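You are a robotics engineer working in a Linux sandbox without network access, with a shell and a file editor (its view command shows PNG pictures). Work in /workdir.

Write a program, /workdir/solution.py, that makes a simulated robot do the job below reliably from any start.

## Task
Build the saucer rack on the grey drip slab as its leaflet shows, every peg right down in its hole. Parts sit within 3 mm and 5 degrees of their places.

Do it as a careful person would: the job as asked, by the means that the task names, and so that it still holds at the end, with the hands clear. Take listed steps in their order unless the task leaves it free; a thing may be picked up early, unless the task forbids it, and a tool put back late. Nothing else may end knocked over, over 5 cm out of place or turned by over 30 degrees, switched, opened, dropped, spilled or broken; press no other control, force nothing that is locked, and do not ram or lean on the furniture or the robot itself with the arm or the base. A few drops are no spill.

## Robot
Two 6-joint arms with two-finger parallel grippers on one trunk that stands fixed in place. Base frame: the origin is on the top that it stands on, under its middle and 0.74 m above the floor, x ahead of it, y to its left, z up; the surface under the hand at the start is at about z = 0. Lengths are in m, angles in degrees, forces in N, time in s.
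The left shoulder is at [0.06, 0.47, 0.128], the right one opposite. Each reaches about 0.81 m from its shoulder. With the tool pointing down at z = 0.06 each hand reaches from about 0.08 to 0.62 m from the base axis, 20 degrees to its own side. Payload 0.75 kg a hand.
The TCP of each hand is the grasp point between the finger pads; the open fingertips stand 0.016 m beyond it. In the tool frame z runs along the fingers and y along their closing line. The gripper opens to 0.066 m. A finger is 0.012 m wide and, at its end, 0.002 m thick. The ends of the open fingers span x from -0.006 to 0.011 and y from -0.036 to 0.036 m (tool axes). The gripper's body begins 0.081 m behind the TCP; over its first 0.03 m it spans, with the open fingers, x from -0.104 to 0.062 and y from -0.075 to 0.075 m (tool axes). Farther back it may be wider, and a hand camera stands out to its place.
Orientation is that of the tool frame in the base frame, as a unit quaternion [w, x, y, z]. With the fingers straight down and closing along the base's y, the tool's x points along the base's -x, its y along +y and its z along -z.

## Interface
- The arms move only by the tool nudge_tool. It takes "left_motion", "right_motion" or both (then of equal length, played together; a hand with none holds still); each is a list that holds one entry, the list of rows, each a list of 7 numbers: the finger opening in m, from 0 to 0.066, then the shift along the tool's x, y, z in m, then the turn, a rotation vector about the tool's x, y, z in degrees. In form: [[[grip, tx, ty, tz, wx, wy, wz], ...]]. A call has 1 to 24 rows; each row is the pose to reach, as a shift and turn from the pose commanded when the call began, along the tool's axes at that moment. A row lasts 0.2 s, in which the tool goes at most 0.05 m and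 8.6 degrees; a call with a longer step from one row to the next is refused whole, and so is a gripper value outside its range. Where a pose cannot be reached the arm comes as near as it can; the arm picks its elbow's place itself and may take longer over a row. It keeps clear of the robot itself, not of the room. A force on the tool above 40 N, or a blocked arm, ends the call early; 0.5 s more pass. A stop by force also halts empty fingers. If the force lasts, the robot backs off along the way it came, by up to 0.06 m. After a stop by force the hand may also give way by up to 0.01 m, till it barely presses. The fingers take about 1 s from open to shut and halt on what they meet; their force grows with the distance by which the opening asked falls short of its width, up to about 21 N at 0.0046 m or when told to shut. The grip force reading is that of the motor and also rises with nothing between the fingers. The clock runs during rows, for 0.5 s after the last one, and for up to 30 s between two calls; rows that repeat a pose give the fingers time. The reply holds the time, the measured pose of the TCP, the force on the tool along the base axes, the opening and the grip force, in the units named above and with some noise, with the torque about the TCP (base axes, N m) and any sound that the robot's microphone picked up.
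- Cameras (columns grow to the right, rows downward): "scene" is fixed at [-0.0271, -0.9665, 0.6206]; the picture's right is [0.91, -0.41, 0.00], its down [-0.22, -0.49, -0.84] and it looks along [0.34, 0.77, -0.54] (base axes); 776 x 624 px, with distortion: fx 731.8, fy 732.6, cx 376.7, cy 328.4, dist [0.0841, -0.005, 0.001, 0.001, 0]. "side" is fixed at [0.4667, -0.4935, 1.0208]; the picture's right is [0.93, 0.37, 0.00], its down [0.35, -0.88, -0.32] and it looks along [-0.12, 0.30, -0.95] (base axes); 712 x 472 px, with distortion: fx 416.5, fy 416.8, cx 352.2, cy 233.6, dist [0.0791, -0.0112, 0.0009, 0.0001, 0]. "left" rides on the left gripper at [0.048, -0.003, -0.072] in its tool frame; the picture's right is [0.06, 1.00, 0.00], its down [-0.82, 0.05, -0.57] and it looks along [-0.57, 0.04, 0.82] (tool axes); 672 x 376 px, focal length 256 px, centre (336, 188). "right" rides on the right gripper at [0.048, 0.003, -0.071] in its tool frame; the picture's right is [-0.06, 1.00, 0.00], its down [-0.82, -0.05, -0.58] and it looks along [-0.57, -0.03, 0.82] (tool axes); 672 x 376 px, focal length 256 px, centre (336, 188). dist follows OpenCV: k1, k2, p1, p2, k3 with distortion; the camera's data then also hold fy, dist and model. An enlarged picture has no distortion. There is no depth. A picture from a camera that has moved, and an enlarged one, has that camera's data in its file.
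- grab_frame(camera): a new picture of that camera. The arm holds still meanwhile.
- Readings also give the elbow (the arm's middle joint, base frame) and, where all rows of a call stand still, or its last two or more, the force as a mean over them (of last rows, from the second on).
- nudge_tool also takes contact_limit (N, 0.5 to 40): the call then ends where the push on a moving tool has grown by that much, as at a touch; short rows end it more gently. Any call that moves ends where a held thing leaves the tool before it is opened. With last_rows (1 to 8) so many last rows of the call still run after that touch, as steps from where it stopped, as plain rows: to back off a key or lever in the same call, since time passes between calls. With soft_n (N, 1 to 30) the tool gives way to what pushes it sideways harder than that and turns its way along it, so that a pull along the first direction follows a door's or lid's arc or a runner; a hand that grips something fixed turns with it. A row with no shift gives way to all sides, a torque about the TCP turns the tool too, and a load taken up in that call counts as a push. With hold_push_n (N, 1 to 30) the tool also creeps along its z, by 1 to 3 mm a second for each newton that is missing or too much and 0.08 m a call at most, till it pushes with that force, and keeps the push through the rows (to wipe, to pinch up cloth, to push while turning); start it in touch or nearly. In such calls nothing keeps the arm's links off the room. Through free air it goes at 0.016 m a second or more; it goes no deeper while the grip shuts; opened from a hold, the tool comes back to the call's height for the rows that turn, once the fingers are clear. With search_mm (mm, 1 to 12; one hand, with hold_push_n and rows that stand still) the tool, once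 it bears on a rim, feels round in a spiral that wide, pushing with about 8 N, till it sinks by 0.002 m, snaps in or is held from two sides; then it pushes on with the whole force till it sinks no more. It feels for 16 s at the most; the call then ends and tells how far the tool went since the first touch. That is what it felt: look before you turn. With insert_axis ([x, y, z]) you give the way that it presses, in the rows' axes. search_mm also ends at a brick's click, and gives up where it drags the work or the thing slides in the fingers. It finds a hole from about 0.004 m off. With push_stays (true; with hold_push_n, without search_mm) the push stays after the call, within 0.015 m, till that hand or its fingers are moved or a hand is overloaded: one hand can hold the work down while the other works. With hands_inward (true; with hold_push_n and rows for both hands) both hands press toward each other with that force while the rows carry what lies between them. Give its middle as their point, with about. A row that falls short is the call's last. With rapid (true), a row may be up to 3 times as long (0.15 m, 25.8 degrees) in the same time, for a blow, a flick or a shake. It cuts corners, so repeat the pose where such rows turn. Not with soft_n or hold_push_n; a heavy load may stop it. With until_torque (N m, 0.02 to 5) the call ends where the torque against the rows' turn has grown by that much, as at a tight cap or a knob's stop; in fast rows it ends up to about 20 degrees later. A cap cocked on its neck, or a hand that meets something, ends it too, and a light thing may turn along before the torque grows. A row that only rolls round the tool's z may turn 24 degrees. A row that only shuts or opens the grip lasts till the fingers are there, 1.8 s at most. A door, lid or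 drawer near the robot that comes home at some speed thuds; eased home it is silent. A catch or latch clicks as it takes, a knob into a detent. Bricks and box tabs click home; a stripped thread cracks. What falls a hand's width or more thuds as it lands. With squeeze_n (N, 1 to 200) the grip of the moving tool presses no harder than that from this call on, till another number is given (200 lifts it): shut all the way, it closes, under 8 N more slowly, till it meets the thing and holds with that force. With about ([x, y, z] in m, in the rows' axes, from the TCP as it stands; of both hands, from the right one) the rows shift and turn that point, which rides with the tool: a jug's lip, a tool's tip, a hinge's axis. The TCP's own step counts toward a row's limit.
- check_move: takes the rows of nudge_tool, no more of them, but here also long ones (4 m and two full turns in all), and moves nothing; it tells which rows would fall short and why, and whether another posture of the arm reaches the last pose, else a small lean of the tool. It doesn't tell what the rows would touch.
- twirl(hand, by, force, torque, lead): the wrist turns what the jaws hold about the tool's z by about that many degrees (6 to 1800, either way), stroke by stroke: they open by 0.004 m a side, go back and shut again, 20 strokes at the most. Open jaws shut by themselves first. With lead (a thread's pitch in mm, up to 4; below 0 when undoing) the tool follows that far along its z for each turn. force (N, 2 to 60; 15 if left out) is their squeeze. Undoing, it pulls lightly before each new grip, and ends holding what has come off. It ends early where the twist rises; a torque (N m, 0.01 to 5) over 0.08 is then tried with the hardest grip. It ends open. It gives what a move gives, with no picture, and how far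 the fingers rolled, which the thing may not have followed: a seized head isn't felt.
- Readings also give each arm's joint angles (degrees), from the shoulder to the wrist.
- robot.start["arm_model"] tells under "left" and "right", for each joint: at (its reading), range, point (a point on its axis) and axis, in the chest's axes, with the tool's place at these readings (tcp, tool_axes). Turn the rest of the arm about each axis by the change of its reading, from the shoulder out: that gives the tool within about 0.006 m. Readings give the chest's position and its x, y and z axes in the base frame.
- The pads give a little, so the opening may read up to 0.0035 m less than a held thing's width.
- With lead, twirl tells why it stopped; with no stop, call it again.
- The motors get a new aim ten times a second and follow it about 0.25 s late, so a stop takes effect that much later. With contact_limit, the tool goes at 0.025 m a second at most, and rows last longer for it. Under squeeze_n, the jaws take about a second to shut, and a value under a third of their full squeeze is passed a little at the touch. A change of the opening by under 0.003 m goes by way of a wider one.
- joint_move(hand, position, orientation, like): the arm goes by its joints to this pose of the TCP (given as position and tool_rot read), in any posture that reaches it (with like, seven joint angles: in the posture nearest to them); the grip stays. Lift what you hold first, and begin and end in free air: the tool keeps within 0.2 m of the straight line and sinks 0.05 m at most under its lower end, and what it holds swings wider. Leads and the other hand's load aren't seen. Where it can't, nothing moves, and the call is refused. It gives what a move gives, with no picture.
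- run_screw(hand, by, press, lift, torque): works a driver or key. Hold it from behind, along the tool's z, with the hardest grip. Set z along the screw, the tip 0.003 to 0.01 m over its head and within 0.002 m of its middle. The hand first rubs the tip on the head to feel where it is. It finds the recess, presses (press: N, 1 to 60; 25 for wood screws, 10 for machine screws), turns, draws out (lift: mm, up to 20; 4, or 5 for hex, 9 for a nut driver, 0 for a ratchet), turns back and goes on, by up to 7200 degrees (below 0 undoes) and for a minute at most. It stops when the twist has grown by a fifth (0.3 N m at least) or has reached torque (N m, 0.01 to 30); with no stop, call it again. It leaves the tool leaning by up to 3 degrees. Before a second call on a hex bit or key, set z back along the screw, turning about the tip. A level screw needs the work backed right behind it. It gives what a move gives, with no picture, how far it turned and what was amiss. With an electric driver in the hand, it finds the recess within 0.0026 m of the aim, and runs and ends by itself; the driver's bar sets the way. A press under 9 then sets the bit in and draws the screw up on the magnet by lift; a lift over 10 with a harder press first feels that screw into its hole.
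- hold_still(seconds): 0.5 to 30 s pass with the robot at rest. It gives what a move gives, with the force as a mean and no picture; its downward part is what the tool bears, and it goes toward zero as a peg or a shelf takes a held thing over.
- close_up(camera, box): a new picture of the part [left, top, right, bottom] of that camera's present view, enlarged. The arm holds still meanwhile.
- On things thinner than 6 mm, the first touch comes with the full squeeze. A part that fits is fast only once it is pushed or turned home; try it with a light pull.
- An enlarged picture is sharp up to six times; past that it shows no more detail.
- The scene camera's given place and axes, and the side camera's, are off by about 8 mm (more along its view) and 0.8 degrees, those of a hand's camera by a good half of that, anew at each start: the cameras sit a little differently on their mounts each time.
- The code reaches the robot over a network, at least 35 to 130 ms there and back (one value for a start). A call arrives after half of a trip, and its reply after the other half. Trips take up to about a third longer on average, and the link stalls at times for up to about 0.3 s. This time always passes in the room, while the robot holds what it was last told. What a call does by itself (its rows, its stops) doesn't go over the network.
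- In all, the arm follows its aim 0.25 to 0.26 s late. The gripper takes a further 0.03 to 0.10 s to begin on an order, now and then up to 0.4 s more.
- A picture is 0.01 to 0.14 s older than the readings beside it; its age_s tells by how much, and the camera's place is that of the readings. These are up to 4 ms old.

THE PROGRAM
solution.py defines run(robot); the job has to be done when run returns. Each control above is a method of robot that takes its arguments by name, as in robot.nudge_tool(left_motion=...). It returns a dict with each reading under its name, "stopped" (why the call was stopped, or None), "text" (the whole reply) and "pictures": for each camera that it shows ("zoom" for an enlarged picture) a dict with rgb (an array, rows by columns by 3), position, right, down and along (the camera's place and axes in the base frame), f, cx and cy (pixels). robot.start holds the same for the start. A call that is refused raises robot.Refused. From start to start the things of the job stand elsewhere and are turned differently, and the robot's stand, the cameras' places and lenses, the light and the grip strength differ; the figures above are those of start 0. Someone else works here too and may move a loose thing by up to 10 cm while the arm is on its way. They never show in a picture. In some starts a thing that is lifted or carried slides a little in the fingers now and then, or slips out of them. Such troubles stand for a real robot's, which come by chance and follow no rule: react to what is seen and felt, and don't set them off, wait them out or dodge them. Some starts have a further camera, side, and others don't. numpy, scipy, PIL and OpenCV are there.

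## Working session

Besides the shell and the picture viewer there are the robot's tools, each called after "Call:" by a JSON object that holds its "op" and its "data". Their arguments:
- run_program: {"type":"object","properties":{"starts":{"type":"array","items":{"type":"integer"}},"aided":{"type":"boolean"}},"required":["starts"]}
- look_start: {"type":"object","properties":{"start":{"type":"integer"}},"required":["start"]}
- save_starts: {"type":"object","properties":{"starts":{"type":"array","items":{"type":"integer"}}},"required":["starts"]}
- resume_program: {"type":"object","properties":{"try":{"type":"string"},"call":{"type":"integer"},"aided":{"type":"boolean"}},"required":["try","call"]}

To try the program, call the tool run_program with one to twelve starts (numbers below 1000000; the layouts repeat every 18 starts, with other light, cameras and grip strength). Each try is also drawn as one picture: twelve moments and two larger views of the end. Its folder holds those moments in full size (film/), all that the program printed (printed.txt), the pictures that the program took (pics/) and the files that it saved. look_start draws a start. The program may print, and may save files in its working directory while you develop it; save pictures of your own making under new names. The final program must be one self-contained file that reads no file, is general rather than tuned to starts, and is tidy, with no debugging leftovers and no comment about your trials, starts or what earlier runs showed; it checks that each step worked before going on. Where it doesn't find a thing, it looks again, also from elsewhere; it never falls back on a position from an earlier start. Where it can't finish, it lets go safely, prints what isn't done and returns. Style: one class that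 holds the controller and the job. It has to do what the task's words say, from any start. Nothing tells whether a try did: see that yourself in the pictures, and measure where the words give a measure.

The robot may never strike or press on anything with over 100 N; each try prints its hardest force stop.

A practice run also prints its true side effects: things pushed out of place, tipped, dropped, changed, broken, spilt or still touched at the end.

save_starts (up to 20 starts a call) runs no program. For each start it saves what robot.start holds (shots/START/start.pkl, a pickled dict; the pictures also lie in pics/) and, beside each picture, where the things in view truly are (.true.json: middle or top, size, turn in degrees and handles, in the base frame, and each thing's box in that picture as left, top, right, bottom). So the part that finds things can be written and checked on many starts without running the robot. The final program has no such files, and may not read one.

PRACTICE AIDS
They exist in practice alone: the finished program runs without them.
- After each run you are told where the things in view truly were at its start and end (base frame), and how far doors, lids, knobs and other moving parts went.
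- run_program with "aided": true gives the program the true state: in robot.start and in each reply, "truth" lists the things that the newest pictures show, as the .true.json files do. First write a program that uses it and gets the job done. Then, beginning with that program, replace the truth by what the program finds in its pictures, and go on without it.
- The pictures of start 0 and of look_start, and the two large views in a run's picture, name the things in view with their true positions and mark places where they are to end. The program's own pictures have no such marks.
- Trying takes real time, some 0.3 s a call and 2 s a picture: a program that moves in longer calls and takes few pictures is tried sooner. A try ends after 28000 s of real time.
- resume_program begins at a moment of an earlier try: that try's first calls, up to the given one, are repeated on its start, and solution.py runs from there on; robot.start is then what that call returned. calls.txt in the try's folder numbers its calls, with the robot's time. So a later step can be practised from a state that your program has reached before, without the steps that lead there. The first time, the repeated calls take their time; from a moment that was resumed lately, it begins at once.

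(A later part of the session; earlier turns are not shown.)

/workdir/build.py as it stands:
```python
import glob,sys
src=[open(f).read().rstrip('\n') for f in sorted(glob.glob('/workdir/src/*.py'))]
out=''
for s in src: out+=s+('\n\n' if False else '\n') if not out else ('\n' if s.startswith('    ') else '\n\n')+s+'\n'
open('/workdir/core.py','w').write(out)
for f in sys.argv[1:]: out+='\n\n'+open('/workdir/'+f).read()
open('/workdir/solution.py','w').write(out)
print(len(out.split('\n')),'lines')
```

```bash
cd /workdir; python3 build.py; python3 dev/lint.py; sed -n 1,420p solution.py
```

```text
1991 lines
unused ['__init__']
tool_at {'self'}
joints_for {'self'}
holds_it {'self'}
learn_friction {'self'}
hand_body {'self'}
attrs only stored []
"""Builds the saucer rack: rails, short pegs, tall pegs, handle bars, teaspoon holder.

The hand camera's pictures are matched with edge models of the parts. One Kalman filter holds the
poses of all parts and the calibration of the arms, so every move is planned in the true frame.
Poses are 4 x 4 matrices, lengths are in metres and angles in radians.
"""
from contextlib import suppress
from functools import cache
from itertools import combinations, islice
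from operator import itemgetter
from types import SimpleNamespace as Record

import cv2
import numpy as np
from scipy import ndimage
from scipy.spatial import ConvexHull
from scipy.spatial.transform import Rotation

MM = 0.001
DEG = np.pi / 180
UP = np.array([0.0, 0.0, 1.0])

# Kinds of edge: outlines of wood, of the slab and of the peg holder, rims of holes, outlines of wood
# in the hand's shadow and of the fingers. BARE is the colour of the empty table.
WOOD, SLATE, TEAL, HOLE, SHADED, DARK, BARE = range(7)
# By how many pixels each kind of edge seems to lie outside its true place, and how sharp it is.
EDGE_BIAS = np.array([-0.2, -0.2, -0.45, -0.23, -0.1])
EDGE_WIDTH = np.array([0.5, 1.2, 0.8, 0.5, 0.5]) * MM
# What one picture cannot tell about a part: shift, turn and a common offset of its edges in pixels.
MODEL_ERROR = np.array([0.1 * MM] * 3 + [0.05 * DEG] * 3 + [0.25])

# The rack, in the slab's frame (x towards the ring). A part's origin is the middle of its underside.
SLAB_TOP = 12 * MM
RAIL_X, RAIL_Y = -36 * MM, 40 * MM
RING_X = 118 * MM
SHORT_HOLES = (-40 * MM, 0.0, 40 * MM)
TALL_HOLES = (-80 * MM, 80 * MM)
SHOULDER = 100 * MM
HOLDER_HOLES = [(44 * MM * i, 22 * MM * j, 6 * MM) for i in range(-2, 3) for j in (-1, 1)]
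# Where a part takes the foot or the hole of the next one.
SOCKETS = {"rail": [(x, 0, 0) for x in SHORT_HOLES + TALL_HOLES], "tall peg": [(0, 0, SHOULDER)]}
COUNTS = {"holder": 1, "rail": 2, "cup": 1, "bar": 2, "tall peg": 4, "short peg": 6}

# boxes: (low corner, high corner); rods: (x, y, foot, top, radius, chamfer below, chamfer above);
# holes: (x, z, radius); all in mm.
SHAPES = {
    "slab": Record(edge=SLATE, boxes=[((-157.75, -61.65, 2.3), (157.75, 61.65, 10.05))], rods=[], holes=[]),
    "pins": Record(edge=WOOD, boxes=[], holes=[],
                   rods=[(x, y, 12, 26, 4, 0, 1.1) for x in (-139, 67) for y in (-40, 40)]),
    "holder": Record(edge=TEAL, boxes=[((-106, -39.9, 0), (106, 39.9, 21.8))], rods=[], holes=[]),
    "rail": Record(edge=WOOD, boxes=[((-114, -11.05, 0), (114, 11.05, 17.85))], rods=[],
                   holes=[(x, 17.85, 5.45) for x in (-80, -40, 0, 40, 80)]
                   + [(x, 17.85, 4.65) for x in (-103, 103)]),
    "bar": Record(edge=WOOD, boxes=[((-53.9, -8.85, 0.2), (53.9, 8.85, 11.8))], rods=[],
                  holes=[(x, 12, 4) for x in (-40, 40)]),
    "short peg": Record(edge=WOOD, boxes=[], holes=[], rods=[(0, 0, 0, 70, 5, 1.4, 1.4)]),
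    "tall peg": Record(edge=WOOD, boxes=[], holes=[],
                       rods=[(0, 0, 0, 100, 5, 1.4, 0.5), (0, 0, 100, 112, 3.15, 0, 1.25)]),
    "cup": Record(edge=WOOD, boxes=[], holes=[(0, 80, 23.8)], rods=[(0, 0, 0, 80, 27, 0.5, 1.0)]),
}

# The widest opening of the fingers, and by how much they open wider than a part.
OPEN, PLAY = 66 * MM, 12 * MM
# The hand in the tool frame, in mm. For a finger, y counts outwards from its gripping face.
FINGER_EDGES = [((7.15, 2.83, 16), (12.0, 11.8, -6.5), (1, 1, 0)),
                ((7.15, -0.08, 16), (-2.4, -0.11, 16), (0, -1, 1)),
                ((-2.4, -0.11, 16), (-15.8, 3.63, -20.8), (-1, -1, 0))]
FINGER_HULLS = [
    [(7.2, 0, 16), (7.2, 2.9, 16), (-2.4, 0, 16), (-2.4, 2.9, 16), (16, 4, -25), (16, 19.2, -25),
     (-19.2, 4.5, -30), (-19.2, 21, -30)],
    [(16, 4, -25), (16, 22, -25), (22, 5, -33), (22, 24, -33), (27, 6, -42), (27, 26, -42),
     (25, 7, -55), (25, 26, -55), (-19.2, 4.5, -30), (-19.2, 22, -30), (-32, 7, -60), (-32, 26, -60)]]
HAND_BOXES = [((-34, -58, -82), (22, 58, -58)), ((-36, -76, -130), (22, 76, -76)),
              ((-108, -26, -165), (-30, 26, -80)), ((20, -13, -94), (66, 16, -62)),
              ((-38, -38, -235), (38, 38, -130))]
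PAD = np.array([2, 0, 11]) * MM
CAMERA_SPOT = np.array([48, 0, -71]) * MM

# How the parts are handled, in mm. depth: how far a part sinks onto its seat; feet: the holes or the
# foot that must meet it; points: where to hold it; core: a line inside it; speed: how fast to carry it;
# stop: where the hand stops above its seat to look, along the tool's x and y and upwards.
HANDLING = {
    "rail": Record(depth=14, feet=(-103, 103), speed=0.6, stop=(0, 0, 16), core=((-100, 0, 14), (100, 0, 14)),
                   points=[(x, 0, z) for z in (9, 18.5) for x in (0, 20, -20, 45, -45)]),
    "short peg": Record(depth=18, feet=(0,), speed=1, stop=(-15, 0, 35), core=((0, 0, 25), (0, 0, 60)),
                        points=[(0, 0, 56), (0, 0, 63), (0, 0, 46)]),
    "tall peg": Record(depth=18, feet=(0,), speed=1, stop=(-15, 0, 35), core=((0, 0, 78), (0, 0, 100)),
                       points=[(0, 0, 78), (0, 0, 92), (0, 0, 60)]),
    "bar": Record(depth=12, feet=(-40, 40), speed=1, stop=(0, 55, 35), core=((-30, 0, 6), (30, 0, 6)),
                  points=[(x, 0, 7.5) for x in (0, 15, -15)]),
    "cup": Record(depth=6, feet=(0,), speed=0.5, stop=(0, 0, 16), core=((0, 0, 30), (0, 0, 70)),
                  points=[(0, 0, 62), (0, 0, 50)]),
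}
PITCHES = np.array([0, 10, -10, 18, -18, 25, -25, 32, 38, -35, 45, -45, 55, -55, 65, 90]) * DEG
# How a part enters its seat: the point that is centred (0 is its first foot, 1 its last), and the
# heights of its feet in mm before and after that. A bar takes one tip first, since tips can give way.
LEVEL_ENTRY = [(0.5, 3, -6)]
BAR_ENTRY = [(0, (3, 10), (-4, 3)), (1, (-4, 3), -5)]
# Sideways offsets in mm for one attempt after the other to find a seat.
OFFSETS = [(0, 0), (0, 0), (0, 0), (-0.8, 0), (0.8, 0), (0, -0.8), (0, 0.8)]
# The cost of a grip above which a part is first moved to a better place.
AWKWARD = 6.0
# How many steps the job may take in all, and how many of them may fail in a row.
MOST_STEPS, MOST_SETBACKS = 60, 9

# The elbow's angle below which an arm is too stretched to steer.
LEAST_BEND = 24 * DEG
# How far each joint trails its aim through friction, before it is learnt, and the play of the tool.
DEAD_BAND = np.array([0.27, 0.55, 0.45, 0.13, 0.08, 0.25]) * DEG
BASE_ERROR = np.array([3 * MM, 3 * MM, 2 * MM] + [0.6 * DEG] * 3)
JOINT_ERROR = np.array([1.5, 1.2, 1.2, 4, 4, 4]) * DEG
ARM_PLAY = np.array([0.4 * MM] * 3 + [0.12 * DEG] * 3)

# Standard deviations of a part's pose: found flat on the table, found in any pose, sitting in a seat,
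# and added at each step.
ON_TABLE = np.array([5 * MM, 5 * MM, 0.05 * MM, 0.02 * DEG, 0.02 * DEG, 3 * DEG])
ASTRAY = np.array([2 * MM] * 3 + [3 * DEG] * 3)
SEATED = np.array([0.6 * MM, 0.6 * MM, 0.15 * MM, 0.1 * DEG, 0.1 * DEG, 0.4 * DEG])
DRIFT = np.array([0.15 * MM, 0.15 * MM, 0.03 * MM, 0.02 * DEG, 0.02 * DEG, 0.05 * DEG])
# How freely a fit may shift and turn a part about the table's axes: in any way, or keeping it level.
ANY_WAY = np.ones(6)
LEVEL = np.array([1, 1, 0.002, 0.001, 0.001, 1])
# Standard deviations for a held part, in the tool's axes: just gripped, bent by a load, after a slip,
# and added at each look.
GRIPPED = np.array([0.7 * MM, 0.6 * MM, 0.7 * MM, 1.0 * DEG, 1.2 * DEG, 0.7 * DEG])
BENT = np.array([0.7 * MM, 0.7 * MM, 0.7 * MM, 2.0 * DEG, 2.0 * DEG, 0.7 * DEG])
SLIPPED = np.array([1.2 * MM, 0.3 * MM, 1.5 * MM, 0.4 * DEG, 1.5 * DEG, 0.3 * DEG])
CREEP = np.array([0.15 * MM, 0.1 * MM, 0.4 * MM, 0.15 * DEG, 0.4 * DEG, 0.1 * DEG])

# Where a hand looks from: x, y, z, then yaw and pitch in degrees. The second round of the search
# looks from other sides and farther out.
SEARCH = [[(0.24, -0.21, 0.31, 0, 3), (0.22, -0.05, 0.28, 20, 12), (0.33, -0.04, 0.27, 60, 20),
           (0.28, -0.15, 0.27, 90, 10), (0.22, -0.30, 0.28, 90, 0), (0.38, -0.14, 0.27, 0, 15),
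           (0.38, -0.30, 0.30, 0, 12), (0.42, -0.48, 0.30, 0, 10), (0.27, -0.33, 0.30, -90, 0),
           (0.27, -0.47, 0.30, 0, 0), (0.17, -0.22, 0.30, 0, -15)],
          [(0.27, -0.24, 0.27, 0, 0), (0.16, -0.10, 0.28, 90, 10), (0.15, 0.0, 0.27, 60, 25),
           (0.28, 0.0, 0.26, 75, 28), (0.38, -0.08, 0.26, 45, 25), (0.40, -0.22, 0.27, 70, 10),
           (0.43, -0.36, 0.29, -30, 10), (0.36, -0.50, 0.29, -60, 10), (0.24, -0.55, 0.30, -60, 0),
           (0.22, -0.34, 0.27, -70, -5), (0.18, -0.26, 0.27, 110, 0), (0.33, -0.20, 0.25, -60, 0)]]
LEFT_VIEWS = [(0.24, 0.10, 0.27, -90, 12), (0.20, 0.06, 0.25, -45, 10), (0.36, 0.10, 0.25, -110, 10),
              (0.30, 0.10, 0.22, -20, 15)]
INSPECTION = [(-0.03, 0.0, 0.22, 0, 5), (0.0, 0.06, 0.22, -90, 5), (0.0, -0.06, 0.22, 90, 5)]

# The part of the table that is searched, as a grid of points.
CELL = 2 * MM
CELLS = np.moveaxis(np.mgrid[0:0.72:CELL, -0.7:0.3:CELL, 0:1], 0, -1)[:, :, 0]


# ---------------------------------------------------------------- poses

def turn(vector):
    """The rotation matrix of a rotation vector."""
    return cv2.Rodrigues(np.asarray(vector, float))[0]


def nearest_rotation(matrix):
    return Rotation.from_matrix(matrix).as_matrix()


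def pose(position=(0, 0, 0), rotation=None):
    result = np.eye(4)
    result[:3, 3] = position
    if rotation is not None:
        result[:3, :3] = rotation
    return result


def flat(x, y, z=0.0, yaw=0.0):
    """An upright pose."""
    return pose((x, y, z), turn(yaw * UP))


def inverse(frame):
    return pose(-frame[:3, :3].T @ frame[:3, 3], frame[:3, :3].T)


def apply(frame, points):
    return np.asarray(points) @ frame[:3, :3].T + frame[:3, 3]


def shifted(frame, shift):
    return pose(frame[:3, 3] + shift, frame[:3, :3])


def from_step(step):
    """The pose given by a shift and a rotation vector."""
    return pose(step[:3], turn(step[3:]))


def to_step(frame):
    return np.r_[frame[:3, 3], Rotation.from_matrix(frame[:3, :3]).as_rotvec()]


def adjoint(frame):
    """Turns a small step in a frame's own axes into a shift of the world's origin and a turn."""
    result = np.kron(np.eye(2), frame[:3, :3])
    result[:3, 3:] = np.cross(frame[:3, 3], frame[:3, :3].T).T
    return result


def between(start, end, share):
    return start @ from_step(share * to_step(inverse(start) @ end))


def apart(first, second):
    """The distance and the angle between two poses."""
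    step = to_step(inverse(first) @ second)
    return np.linalg.norm(step[:3]), np.linalg.norm(step[3:])


def heading(frame):
    return np.arctan2(frame[1, 0], frame[0, 0])


def lean_of(frame):
    return np.arccos(np.clip(frame[2, 2], -1, 1))


def pointing_down(yaw, pitch=0.0, roll=0.0):
    """A tool orientation. The camera looks towards yaw; a positive pitch swings the fingers that way."""
    return turn(yaw * UP) @ np.diag([-1.0, 1.0, -1.0]) @ turn([0, -pitch, 0]) @ turn([roll, 0, 0])


def spread(shift, angle):
    """Six standard deviations from shifts in mm and angles in degrees (each one value or three)."""
    return np.r_[np.broadcast_to(shift, 3) * MM, np.broadcast_to(angle, 3) * DEG]


# ---------------------------------------------------------------- kinematics

def forward(arm, joints):
    """The tool's pose relative to the shoulder, and the direction and a point of each joint axis."""
    links = (0 * UP, arm.upper, 0 * UP, arm.fore * UP, 0 * UP, arm.hand * UP)
    rotation, point, axes, points = np.eye(3), np.zeros(3), [], []
    for angle, axis, link in zip(joints, np.eye(3)[[2, 1, 1, 2, 1, 2]], links):
        axes.append(rotation @ axis)
        points.append(point)
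        rotation = rotation @ turn(angle * axis)
        point = point + rotation @ link
    return pose(point, rotation), np.array(axes), np.array(points)


def backward(arm, tool):
    """The elbow-up joint angles for a tool pose relative to the shoulder; stretched if too far."""
    wrist = tool[:3, 3] - arm.hand * tool[:3, 2]
    upper, span = np.linalg.norm(arm.upper), np.linalg.norm(wrist)
    cosine = (span ** 2 - upper ** 2 - arm.fore ** 2) / (2 * upper * arm.fore)
    bend, crank = np.arccos(np.clip(cosine, -1, 1)), np.arctan2(arm.upper[0], arm.upper[2])
    waist = np.arctan2(wrist[1], wrist[0])
    shoulder = (np.arctan2(np.hypot(wrist[0], wrist[1]), wrist[2]) - crank
                - np.arctan2(arm.fore * np.sin(bend), upper + arm.fore * np.cos(bend)))
    rest = (turn(waist * UP) @ turn([0, shoulder + bend + crank, 0])).T @ tool[:3, :3]
    return np.array([waist, shoulder, bend + crank, np.arctan2(rest[1, 2], rest[0, 2]),
                     np.arccos(np.clip(rest[2, 2], -1, 1)), np.arctan2(rest[2, 1], -rest[2, 0])])


def row_lengths(path, tool_of):
    """The length of each step of a joint path, as a share of the longest row that the robot takes."""
    tools = [tool_of(joints) for joints in path]
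    return np.array([np.max(np.divide(apart(a, b), (0.048, 8.3 * DEG))) for a, b in zip(tools, tools[1:])])


def paced(path, tool_of, speed):
    """Joint positions along a path, one for each row, easing in and out. Speed 1 is nearly the top."""
    along = np.r_[0, np.cumsum(row_lengths(path, tool_of) + 1e-9)]
    rows = np.arange(int(along[-1] / (0.85 * speed)) + 3) + 1
    steps = np.minimum(np.minimum(rows / 2, rows[::-1] / 3), 1)
    marks = np.cumsum(steps) / steps.sum() * along[-1]
    return np.transpose([np.interp(marks, along, column) for column in np.transpose(path)])


def within_row_limits(path, tool_of):
    """The path after its first point, with steps that are too long for a row split up."""
    return [point for a, b, length in zip(path, path[1:], row_lengths(path, tool_of))
            for point in np.linspace(a, b, int(length) + 2)[1:]]


# ---------------------------------------------------------------- shapes

@cache
def bounds(kind):
    """The low and the high corner of a box around a part."""
    shape = SHAPES[kind]
    corners = [corner for box in shape.boxes for corner in box]
    for x, y, foot, top, radius, _, _ in shape.rods:
        corners += [(x - radius, y - radius, foot), (x + radius, y + radius, top)]
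    return np.min(corners, 0) * MM, np.max(corners, 0) * MM


def centre_of(kind):
    return np.mean(bounds(kind), 0)


def box_outline(eye, low, high, kind, step):
    """Samples (points, tangents, outward directions, kinds) on the outline of a box seen from eye."""
    corners, pieces = np.array([low, high]), []
    for along in range(3):
        b, c = (along + 1) % 3, (along + 2) % 3
        count = max(2, int((high[along] - low[along]) / step))
        for i, j in ((0, 0), (0, 1), (1, 0), (1, 1)):
            out = np.zeros(3)
            out[b], out[c] = 2 * i - 1, 2 * j - 1
            if ((eye[b] - corners[i, b]) * out[b] > 0) == ((eye[c] - corners[j, c]) * out[c] > 0):
                continue
            points = np.zeros((count, 3))
            points[:, along] = np.linspace(low[along] + 3 * MM, high[along] - 3 * MM, count)
            points[:, b], points[:, c] = corners[i, b], corners[j, c]
            pieces.append((points, np.tile(np.eye(3)[along], (count, 1)), np.tile(out, (count, 1)),
                           np.full(count, kind)))
    return pieces


def circle(centre, radius, count, kind):
    angles = (np.arange(count) + 0.5) * 2 * np.pi / count
    out = np.c_[np.cos(angles), np.sin(angles), np.zeros(count)]
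    return centre + radius * out, np.cross(UP, out), out, np.full(count, kind)


def rod_outline(eye, rod, step):
    """Samples on the outline of an upright wooden rod with chamfered ends."""
    x, y, foot, top, radius, below, above = rod
    towards, pieces = eye[:2] - (x, y), []
    distance = np.linalg.norm(towards)
    if distance > 1.05 * radius:
        count = max(2, int((top - foot) / step))
        heights = foot + below + (np.arange(count) + 0.5) / count * (top - foot - below - above)
        for side in (-1, 1):
            angle = np.arctan2(towards[1], towards[0]) + side * np.arccos(radius / distance)
            out = np.array([np.cos(angle), np.sin(angle), 0.0])
            pieces.append((np.array([x, y, 0]) + radius * out + heights[:, None] * UP,
                           np.tile(UP, (count, 1)), np.tile(out, (count, 1)), np.full(count, WOOD)))
    count = max(16, int(4 * np.pi * radius / step))
    for height, chamfer, way in ((foot, below, -1), (top, above, 1)):
        rims = [(radius, height - way * chamfer, (1, 0), (1, way)),
                (radius - chamfer, height, (1, way), (0, way))]
        for size, z, face_a, face_b in rims:
            points, tangents, out, kinds = circle(np.array([x, y, z]), size, count, WOOD)
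            sight = np.c_[((eye - points) * out).sum(1), (eye - points)[:, 2]]
            keep = (sight @ face_a > 0) != (sight @ face_b > 0)
            out = out * (face_a[0] + face_b[0]) + (face_a[1] + face_b[1]) * UP
            pieces.append((points[keep], tangents[keep], out[keep], kinds[keep]))
    return pieces


def outline(kind, eye, step):
    """All edge samples of a part seen from eye, in the part's frame."""
    shape, pieces = SHAPES[kind], []
    for low, high in shape.boxes:
        pieces += box_outline(eye, np.array(low) * MM, np.array(high) * MM, shape.edge, 1.5 * step)
    for rod in shape.rods:
        pieces += rod_outline(eye, np.array(rod) * MM, step)
    for x, z, radius in np.reshape(shape.holes, (-1, 3)) * MM:
        if eye[2] > z + 0.3 * np.hypot(eye[0] - x, eye[1]):
            pieces.append(circle(np.array([x, 0, z]), radius, int(np.clip(8 * radius / step, 8, 24)), HOLE))
    return [np.concatenate(column) for column in zip(*pieces)]


def entry(kind, eye, rays, shrink=0.3 * MM):
    """For each ray eye + t * ray, the t at which it enters the part, or infinity."""
    shape, first = SHAPES[kind], np.full(len(rays), np.inf)
    rays = np.where(np.abs(rays) < 1e-9, 1e-9, rays)
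    for low, high in shape.boxes:
        a, b = (np.array(low) * MM + shrink - eye) / rays, (np.array(high) * MM - shrink - eye) / rays
        near, far = np.minimum(a, b).max(1), np.maximum(a, b).min(1)
        first = np.where((near < far) & (far > 0), np.minimum(first, near), first)
    for rod in shape.rods:
        x, y, foot, top, radius, below, above = np.array(rod) * MM
        offset = eye[:2] - (x, y)
        a, b = (rays[:, :2] ** 2).sum(1), rays[:, :2] @ offset
        square = b * b - a * (offset @ offset - (radius - shrink) ** 2)
        root = np.sqrt(np.maximum(square, 0))
        low = (foot + (max(shrink, below) if below else 0) - eye[2]) / rays[:, 2]
        high = (top - max(shrink, above) - eye[2]) / rays[:, 2]
        near = np.maximum((-b - root) / a, np.minimum(low, high))
        far = np.minimum((-b + root) / a, np.maximum(low, high))
        first = np.where((square > 0) & (near < far) & (far > 0), np.minimum(first, near), first)
    return first


def finger_points(points, gap, side):
    return (np.array(points) * MM + [0, gap / 2, 0]) * [1, side, 1]


# ---------------------------------------------------------------- pictures

def table_white(rgb):
    """The colour of the white table top, taken from the bright quarter of a picture."""
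    pixels = rgb.reshape(-1, 3)[::5].astype(float)
    brightness = pixels.sum(1)
    return np.median(pixels[brightness >= np.percentile(brightness, 75)], 0)


def camera_pose(picture):
    axes = np.array([picture["right"], picture["down"], picture["along"]]).T
    return pose(picture["position"], nearest_rotation(axes))


def make_view(picture, white):
    """A picture as three channels: warmth (red less blue), greenness and brightness."""
    rgb = cv2.GaussianBlur(picture["rgb"].astype(np.float32), (0, 0), 0.7) / np.float32(white)
    channels = np.dstack([rgb[..., 0] - rgb[..., 2], rgb[..., 1] - rgb[..., 0], rgb.mean(2)])
    return Record(channels=channels, masks={}, focal=picture["f"], size=np.array(rgb.shape[1::-1]),
                  centre=np.array([picture["cx"], picture["cy"]]) - 0.5)


def colour_mask(view, colour):
    """Where a view shows wood, the slab's grey, the holder's teal or the bare table."""
    warm, green, light = np.moveaxis(view.channels, 2, 0)
    if colour == WOOD:
        return (warm > np.clip(light - 0.2, 0.06, 0.25) * light) & (green + 0.85 * warm > -0.01)
    if colour == SLATE:
        return (warm < -0.07 * light) & (warm > -0.35 * light) & (light > 0.27) & (green < 0.06)
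    if colour == TEAL:
        return (green > 0.12 * light) & (warm < 0.1 * light) & (-warm < 1.4 * green)
    contrast = cv2.morphologyEx(light, cv2.MORPH_GRADIENT, np.ones((5, 5), np.uint8))
    return (light > 0.6) & (np.abs(warm) < 0.07) & (np.abs(green) < 0.05) & (contrast < 0.1)


def project(view, points):
    return view.centre + view.focal * points[..., :2] / np.maximum(points[..., 2:], MM)
```

```bash
cd /workdir; sed -n 420,800p solution.py
```

```text
    return view.centre + view.focal * points[..., :2] / np.maximum(points[..., 2:], MM)


def sample(image, pixels):
    pixels = pixels.astype(np.float32)
    return cv2.remap(image, pixels[..., 0], pixels[..., 1], cv2.INTER_LINEAR,
                     borderMode=cv2.BORDER_REPLICATE)


def edge_normals(view, points, tangents, outward):
    """The pixels of edge samples given in the camera frame, and their outward normals."""
    pixels = project(view, points)
    normals = (project(view, points + 1e-4 * tangents) - pixels)[:, ::-1] * [1, -1]
    normals /= np.linalg.norm(normals, axis=1, keepdims=True) + 1e-12
    way = (normals * (project(view, points + 1e-4 * outward) - pixels)).sum(1)
    return pixels, normals * np.where(way < 0, -1, 1)[:, None]


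def pixel_slopes(view, points, normals):
    """How far a sample moves along its normal for each metre that it moves in the camera frame."""
    depth = points[:, 2:]
    return view.focal / depth * np.c_[normals, -(normals * points[:, :2]).sum(1) / depth[:, 0]]


def find_edges(view, pixels, normals, kinds, reach):
    """Along each normal: the offset of the best edge of its kind, and its strength from 0 to 1."""
    half = int(np.ceil(np.max(reach))) + 4
    steps = np.arange(-half, half + 1.0)
    kinds, reach = kinds[:, None], np.reshape(reach, (-1, 1))
    aside = normals[:, ::-1] * [1, -1] * np.select([kinds == SLATE, kinds == HOLE], [3.0, 0.4], 1.0)
    lines = pixels[:, None] + steps[:, None] * normals[:, None]
    warm, green, light = np.moveaxis(
        sum(sample(view.channels, lines + k * aside[:, None]) for k in (-1, 0, 1)) / 3, 2, 0)
    cases = [kinds == WOOD, kinds == SLATE, kinds == TEAL]
    signal = np.select(cases, [warm / 0.1, -warm / 0.06, green / 0.07], -light / 0.12)
    fall = signal[:, 2:-4] - signal[:, 4:-2]
    fall = np.where(kinds == SLATE, (fall + signal[:, 1:-5] - signal[:, 5:-1]) / 2, fall)
    warmer = (warm[:, 2:-4] - warm[:, 4:-2]) / 0.1
    fall = np.maximum(fall, np.select([kinds == SHADED, kinds == HOLE], [warmer, -warmer], fall))
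    hue_in, hue_out = (warm / light)[:, :-6], (warm / light)[:, 6:]
    light_in, light_out, green_in = light[:, :-6], light[:, 6:], green[:, :-6]
    likely = np.select(
        cases + [kinds == HOLE, kinds == SHADED],
        [(hue_in > 0.15) & (hue_out < 0.6 * hue_in),
         (hue_in < -0.06) & (hue_out > -0.07) & (hue_out < 0.12) & (light_in > 0.33) & (green_in < 0.06),
         (green_in > 0.12 * light_in) & (hue_out < 0.15),
         (hue_out > 0.2) | ((hue_out > 0.05) & (light_out < 0.4)),
         (light_in < 0.45) | (hue_in > 0.15)],
        (light_in < 0.5) & (hue_in < 0.1))
    steps = steps[3:-3]
    peak = np.zeros(fall.shape, bool)
    peak[:, 1:-1] = (fall[:, 1:-1] >= fall[:, :-2]) & (fall[:, 1:-1] > fall[:, 2:])
    score = np.where(peak & likely & (fall > 0.25) & (np.abs(steps) <= reach + 0.5),
                     np.minimum(fall, 1.5 + 0.1 * fall) * np.exp(-0.5 * (steps / reach) ** 2), 0)
    rows, best = np.arange(len(pixels)), np.clip(score.argmax(1), 1, len(steps) - 2)
    a, b, c = fall[rows, best - 1], fall[rows, best], fall[rows, best + 1]
    offsets = steps[best] + np.clip(0.5 * (a - c) / np.minimum(a - 2 * b + c, -1e-6), -0.5, 0.5)
    return offsets, np.where(score[rows, best] > 0, np.minimum(b, 1.0), 0.0)


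def silhouette(view, bodies):
    """The pixels that convex bodies cover, with a margin. Their corners are in the camera frame."""
    mask = np.zeros(view.size[::-1], np.uint8)
    for corners in bodies:
        pixels = np.clip(project(view, corners), -9e3, 9e3)
        cv2.fillConvexPoly(mask, cv2.convexHull(pixels.astype(np.int32)), 1)
    width = 2 * int(3 + view.focal / 130) + 1
    return cv2.dilate(mask, np.ones((width, width), np.uint8)) > 0


def in_sight(view, pixels, hidden):
    """Which pixels lie in the picture and outside a mask of hidden ones."""
    column, row = np.moveaxis(np.clip(np.rint(pixels), 0, view.size - 1).astype(int), -1, 0)
    return ((pixels > 4) & (pixels < view.size - 5)).all(-1) & ~hidden[row, column]


def in_shadow(points, kinds):
    """The kinds of edge for samples on a held part, given in the tool's frame."""
    deep = (points[..., 2] < 8 * MM) & (np.linalg.norm(points, axis=-1) < 60 * MM)
    return np.where(deep & (kinds == WOOD), SHADED, kinds)


def find_slip(view, mount, kind, local, most_pivot):
    """The held part's pose after the slide and pivot that explain a view best, and what they gain."""
    seen = inverse(mount) @ local
    points, tangents, outward, kinds = outline(kind, inverse(seen)[:3, 3], np.ptp(bounds(kind), 0).max() / 50)
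    normals = edge_normals(view, apply(seen, points), tangents @ seen[:3, :3].T, outward @ seen[:3, :3].T)[1]
    slides = np.mgrid[-6:7:2, 0:1, -24:25].reshape(3, -1).T * MM
    best, still = (-np.inf, None), 0
    for pivot in np.arange(-most_pivot, most_pivot + 1) * DEG:
        turned = pose(PAD) @ from_step([0, 0, 0, 0, pivot, 0]) @ pose(-PAD) @ local
        moved = apply(turned, points) + slides[:, None]
        ahead = apply(inverse(mount), moved)
        pixels, margin = project(view, ahead), normals * 0.8 * MM * view.focal / ahead[..., 2:]
        inner, outer = sample(view.channels, pixels - margin), sample(view.channels, pixels + margin)
        warmer, darker = (inner - outer)[..., 0] / 0.12, (outer - inner)[..., 2] / 0.15
        role = in_shadow(moved, kinds)
        edge = np.where(role == WOOD, warmer, np.maximum(darker, np.where(role == HOLE, -warmer, warmer)))
        empty = (role != HOLE) & (inner[..., 2] > 0.45) & (inner[..., 0] < 0.08 * inner[..., 2])
        scores = (np.where(empty, -2, np.clip(edge, 0, 1) - 1) * in_sight(view, pixels, view.hidden)).sum(1)
        scores -= np.abs(slides / MM) @ (0.5, 0, 0.15) + 0.15 * abs(pivot) / DEG
        still = still if pivot else scores[len(slides) // 2]
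        if scores.max() > best[0]:
            best = scores.max(), shifted(turned, slides[scores.argmax()])
    return best[1], best[0] - still


def fit_mount(view, given, gap):
    """The camera's true pose on the hand, from the fingers' outlines, and the share of them found."""
    pieces = []
    for side in (-1, 1):
        for (start, end, out), count in zip(FINGER_EDGES, (24, 8, 24)):
            start, end = finger_points([start, end], gap, side)
            margin = 2 * MM / np.linalg.norm(end - start)
            pieces.append((np.linspace(start, end, 101)[np.linspace(100 * margin, 100 - 100 * margin,
                                                                    count).astype(int)],
                           np.tile(end - start, (count, 1)), np.tile(out, (count, 1)) * [1, side, 1]))
    points, tangents, outward = (np.concatenate(column) for column in zip(*pieces))

    def seen_from(mount):
        local = apply(inverse(mount), points)
        return (local, *edge_normals(view, local, tangents @ mount[:3, :3], outward @ mount[:3, :3]))

    local, _, normals = seen_from(given)
    shifts = np.mgrid[-12:13:1.5, -12:13:1.5, -15:16:3].reshape(3, -1).T * MM
    pixels = project(view, local - (shifts @ given[:3, :3])[:, None])
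    light = np.clip(view.channels[..., 2], 0.3, 0.55)
    contrast = sum(sample(light, pixels + d * normals) - sample(light, pixels - d * normals) for d in (3, 6))
    step = np.r_[shifts[contrast.sum(1).argmax()] @ given[:3, :3], 0, 0, 0]
    for reach in (10, 7, 4, 3, 2, 2):
        local, pixels, normals = seen_from(given @ from_step(step))
        offsets, strength = find_edges(view, pixels, normals, np.full(len(pixels), DARK), reach)
        slopes = pixel_slopes(view, local, normals)
        jacobian = -np.c_[slopes, np.cross(local, slopes)]
        weighted = jacobian.T * strength / (1 + (3 * offsets / reach) ** 2) / 0.3 ** 2
        prior = np.diag(spread(5, 0.35) ** -2.0)
        step += np.linalg.solve(weighted @ jacobian + prior, weighted @ offsets - prior @ step)
    return given @ from_step(step), np.mean((strength > 0) & (np.abs(offsets) < 1))


# ---------------------------------------------------------------- maps of the table

def beyond_footprint(kind, points):
    """How far points, given in a part's frame, lie outside the area that it stands on."""
    half = bounds(kind)[1][:2]
    if SHAPES[kind].boxes:
        return (np.abs(points[..., :2]) - half).max(-1)
    return np.linalg.norm(points[..., :2], axis=-1) - half[0]


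def kernel_offsets(reach):
    """The offsets of the cells of a map that a thing of this reach and its surroundings can cover."""
    size = int(reach / CELL) + 6
    return np.moveaxis(np.mgrid[-size:size + 1, -size:size + 1], 0, -1) * CELL


def best_footprint(share, kind):
    """The place on a map that a part's footprint fits best, and the contrast with its surroundings."""
    offsets, best = kernel_offsets(np.linalg.norm(bounds(kind)[1][:2])), (-np.inf, None)
    for yaw in np.arange(0, np.pi, 2.5 * DEG) if SHAPES[kind].boxes else [0.0]:
        beyond = beyond_footprint(kind, offsets @ turn(yaw * UP)[:2, :2])
        inner, ring = beyond < 0, (beyond > 3 * MM) & (beyond < 10 * MM)
        kernel = np.float32(inner / inner.sum() - 0.7 * ring / ring.sum())
        scores = cv2.filter2D(np.float32(share), -1, kernel, borderType=cv2.BORDER_CONSTANT)
        if scores.max() > best[0]:
            best = scores.max(), flat(*CELLS[np.unravel_index(scores.argmax(), scores.shape)][:2], 0, yaw)
    return best


def poses_along(points, kind, rolls):
    """The poses in which a part could lie along a heap of points; a rail or bar at each of the rolls."""
    middle = points.mean(0)
    axis = np.linalg.svd(points - middle, full_matrices=False)[2][0]
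    middle = middle + axis * np.percentile((points - middle) @ axis, [2, 98]).mean()
    side = np.cross(UP + 1e-6, axis)
    side /= np.linalg.norm(side)
    lying = pose(middle, np.c_[axis, side, np.cross(axis, side)])
    turns = [(roll, 0, 0) for roll in rolls] if SHAPES[kind].boxes else [(0, 90, 0), (0, -90, 0)]
    return [lying @ pose(rotation=turn(np.array(angles) * DEG)) @ pose(-centre_of(kind)) for angles in turns]


def triangulate(first, second):
    """The points in the room where the features of two views agree."""
    pairs = cv2.BFMatcher().knnMatch(first.codes, second.codes, k=2)
    best = np.array([(a.queryIdx, a.trainIdx) for a, b in pairs if a.distance < 0.8 * b.distance], int)
    a, b = first.rays[best.reshape(-1, 2)[:, 0]], second.rays[best.reshape(-1, 2)[:, 1]]
    normal, baseline = np.cross(a, b), second.eye - first.eye
    sine = np.linalg.norm(normal, axis=1) + 1e-9
    depth = (np.cross(baseline, b) * normal).sum(1) / sine ** 2
    good = (sine > 0.15) & (np.abs(normal @ baseline) < 2.5 * MM * sine) & (depth > 0.1) & (depth < 0.7)
    return first.eye + a[good] * depth[good, None]


def leaning_card(points):
    """The corners of a solid around the leaning card that most of these points lie on, or None."""
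    terms = np.c_[np.ones(len(points)), points[:, 1:]]
    trios = np.random.default_rng(0).integers(len(points), size=(400, 3))
    planes = (np.linalg.pinv(terms[trios]) @ points[trios, :1])[..., 0]
    near = (np.abs(planes @ terms.T - points[:, 0]) < 3 * MM) & (np.abs(planes[:, 2:] - 0.7) < 0.6)
    on_card = near[near.sum(1).argmax()]
    if on_card.sum() < 12:
        return None
    plane = np.linalg.lstsq(terms[on_card], points[on_card, 0], rcond=None)[0]
    low, high = points[on_card].min(0) - 0.025, points[on_card].max(0) + 0.025
    return np.array([(x, y, z) for y in (low[1], high[1]) for z in (0, max(high[2], 0.2))
                     for x in (plane @ (1, y, z), high[0] + 0.2)])


# ---------------------------------------------------------------- solids

def solid(corners):
    """A convex solid as the planes of its faces and points along its edges."""
    hull = ConvexHull(corners)
    edges = {tuple(sorted(np.delete(face, k)))
             for index, face in enumerate(hull.simplices) for k in range(3)
             if hull.equations[index, :3] @ hull.equations[hull.neighbors[index, k], :3] < 0.999}
    points = [np.linspace(a, b, 2 + int(np.linalg.norm(b - a) / (8 * MM)))
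              for a, b in hull.points[list(edges)]]
    return Record(planes=np.unique(hull.equations.round(5), axis=0),
                  points=np.unique(np.concatenate(points).round(5), axis=0))


def block(low, high):
    return [(x, y, z) for x in (low[0], high[0]) for y in (low[1], high[1]) for z in (low[2], high[2])]


def prism(x, y, foot, top, radius, sides=8):
    rim = circle(np.array([x, y, 0.0]), radius / np.cos(np.pi / sides), sides, WOOD)[0]
    return np.r_[rim + foot * UP, rim + top * UP]


@cache
def part_solids(kind):
    shape = SHAPES[kind]
    corners = [block(*box) for box in shape.boxes]
    corners += [prism(*rod[:5], sides=16 if rod[4] > 10 else 8) for rod in shape.rods]
    if kind == "slab":
        corners = [block((-158, -62, 0), (158, 62, 12)), prism(RING_X / MM, 0, 12, 18, 32)]
    return [solid(np.array(points) * MM) for points in corners]


@cache
def hand_solids(gap_mm):
    return ([solid(finger_points(hull, gap_mm * MM, side)) for side in (-1, 1) for hull in FINGER_HULLS]
            + [solid(np.array(block(*box)) * MM) for box in HAND_BOXES])


def joined(placed):
    """One body made of (pose, solids) pairs."""
    planes = [piece.planes @ inverse(frame) for frame, pieces in placed for piece in pieces]
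    return Record(planes=np.concatenate(planes), starts=np.cumsum([0] + [len(rows) for rows in planes[:-1]]),
                  points=np.concatenate([apply(frame, piece.points) for frame, pieces in placed
                                         for piece in pieces]))


def nearest(body, points):
    """A lower bound for the distance of points from a body; negative for a point inside it."""
    heights = body.planes[:, :3] @ points.T + body.planes[:, 3:]
    return np.maximum.reduceat(heights, body.starts).min(initial=np.inf)


def clearance(hand, tool, room):
    """The gap between a body that rides on the tool and the room, at a pose of the tool."""
    own, others = apply(tool, hand.points), apply(inverse(tool), room.points)
    close = ((others > hand.points.min(0) - 0.03) & (others < hand.points.max(0) + 0.03)).all(1)
    lowest = own[np.argsort(own[:, 2])[:250]]
    return min(nearest(hand, others[close]), nearest(room, lowest), lowest[0, 2] + 4 * MM)


# ---------------------------------------------------------------- grips

def opening(kind):
    return min(2 * bounds(kind)[1][1] + PLAY, OPEN)


def feet_of(kind):
    return np.outer(HANDLING[kind].feet, (MM, 0, 0))


def flipped(kind):
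    """The turn of a part end over end."""
    return from_step([0, 0, 2 * centre_of(kind)[2], np.pi, 0, 0])


@cache
def twins(kind, with_flips=False):
    """The turns that leave a part looking the same: about its upright axis, or also end over end."""
    turns = [flat(0, 0, 0, yaw) for yaw in np.arange(0, 360, 180 if SHAPES[kind].boxes else 15) * DEG]
    if with_flips and kind in ("rail", "bar", "short peg"):
        turns += [flipped(kind) @ twin for twin in turns]
    return turns


@cache
def leans():
    """How a peg can stand in a wide hole: upright, or leaning on the rim in any direction."""
    pivot = pose(8 * MM * UP)
    turns = [turn(yaw * DEG * UP) @ (lean * DEG, 0, 0) for lean in (7, 13) for yaw in range(0, 360, 20)]
    return np.array([pivot @ pose(rotation=turn(vector)) @ inverse(pivot) for vector in [0 * UP, *turns]])


@cache
def holds(kind):
    """The tool's possible poses in a part's frame, with their costs, cheapest first.

    A rail or a bar that lies on its side can also be held across its thickness, and the cup from its
    closed end. It costs more to hold a round part so that the camera misses its side.
    """
    points, result = np.array(HANDLING[kind].points) * MM, []
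    spots = [(0.3 * rank, pose(point)) for rank, point in enumerate(points)]
    if SHAPES[kind].boxes:
        _, half_width, height = bounds(kind)[1]
        spots += [(6 + 15 * abs(x), from_step([x, 2 * MM - half_width, height / 2, 90 * DEG, 0, 0]))
                  for x in np.unique(points[:, 0])]
    if kind == "cup":
        spots += [(1, flipped(kind) @ pose(points[0]))]
    for cost, spot in spots:
        for pitch in PITCHES:
            hold = spot @ pose(rotation=pointing_down(0, pitch)) @ pose(-PAD)
            foot = inverse(hold)[:3, 3] - CAMERA_SPOT
            unseen = ("peg" in kind) * (3 * (pitch < 0) + 3 * (np.arctan2(-foot[0], foot[2]) < 4 * DEG))
            unseen += 3 * (kind == "cup" and pitch < -12 * DEG)
            result.append((cost + 2 * abs(pitch) + unseen, hold))
    return sorted(result, key=itemgetter(0))


def drawn_back(tool, height):
    """A tool pose raised by a height, in the plane of the fingers' faces."""
    way = UP - tool[2, 1] * tool[:3, 1]
    return shifted(tool, height * way / way[2])


def lowest_point(place, kind):
    return min(apply(place, piece.points)[:, 2].min() for piece in part_solids(kind))


def rolled(place, kind, angle):
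    """The pose of a rail or a bar after it has rolled up onto one of its long edges."""
    centre = pose(centre_of(kind))
    result = place @ centre @ from_step([0, 0, 0, angle, 0, 0]) @ inverse(centre)
    return shifted(result, (lowest_point(place, kind) - lowest_point(result, kind)) * UP)


def above_floor(tool, place, kind):
    """A tool pose, drawn back so that the open fingers stay above what a part at this place lies on."""
    tips = min(apply(tool, finger_points(FINGER_HULLS[0][:4], opening(kind), side))[:, 2].min()
               for side in (-1, 1))
    return drawn_back(tool, max(0, lowest_point(place, kind) + 1.5 * MM - tips))


def loose(kind, place):
    """A part that is no member of the estimate, to try a pose with."""
    return Record(kind=kind, parent=None, link=np.eye(4), local=place)


def others(parts, *without):
    return [part for part in parts if all(part is not other for other in without)]


def new_seat(kind, parent, local, depth, facing=None):
    """A place for a part. Where there is a choice, the fingers close across the facing direction."""
    return Record(kind=kind, parent=parent, local=local, depth=depth * MM, facing=facing)


def leaflet_steps():
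    """The kind and the place on the slab of each part, in the order of the leaflet."""
    sides = (RAIL_Y, -RAIL_Y)
    steps = [("rail", flat(RAIL_X, -y, SLAB_TOP)) for y in sides]
    for kind, holes in (("short peg", SHORT_HOLES), ("tall peg", TALL_HOLES)):
        steps += [(kind, flat(RAIL_X + x, y, SLAB_TOP)) for y in sides for x in holes]
    steps += [("bar", flat(RAIL_X + x, 0, SLAB_TOP + SHOULDER, 90 * DEG)) for x in TALL_HOLES]
    return steps + [("cup", flat(RING_X, 0, SLAB_TOP))]


# ---------------------------------------------------------------- the robot and the job

class RackBuilder:
    """Holds the arms, the estimate of the scene and the steps of the job."""

    def __init__(self, robot):
        self.robot = robot
```

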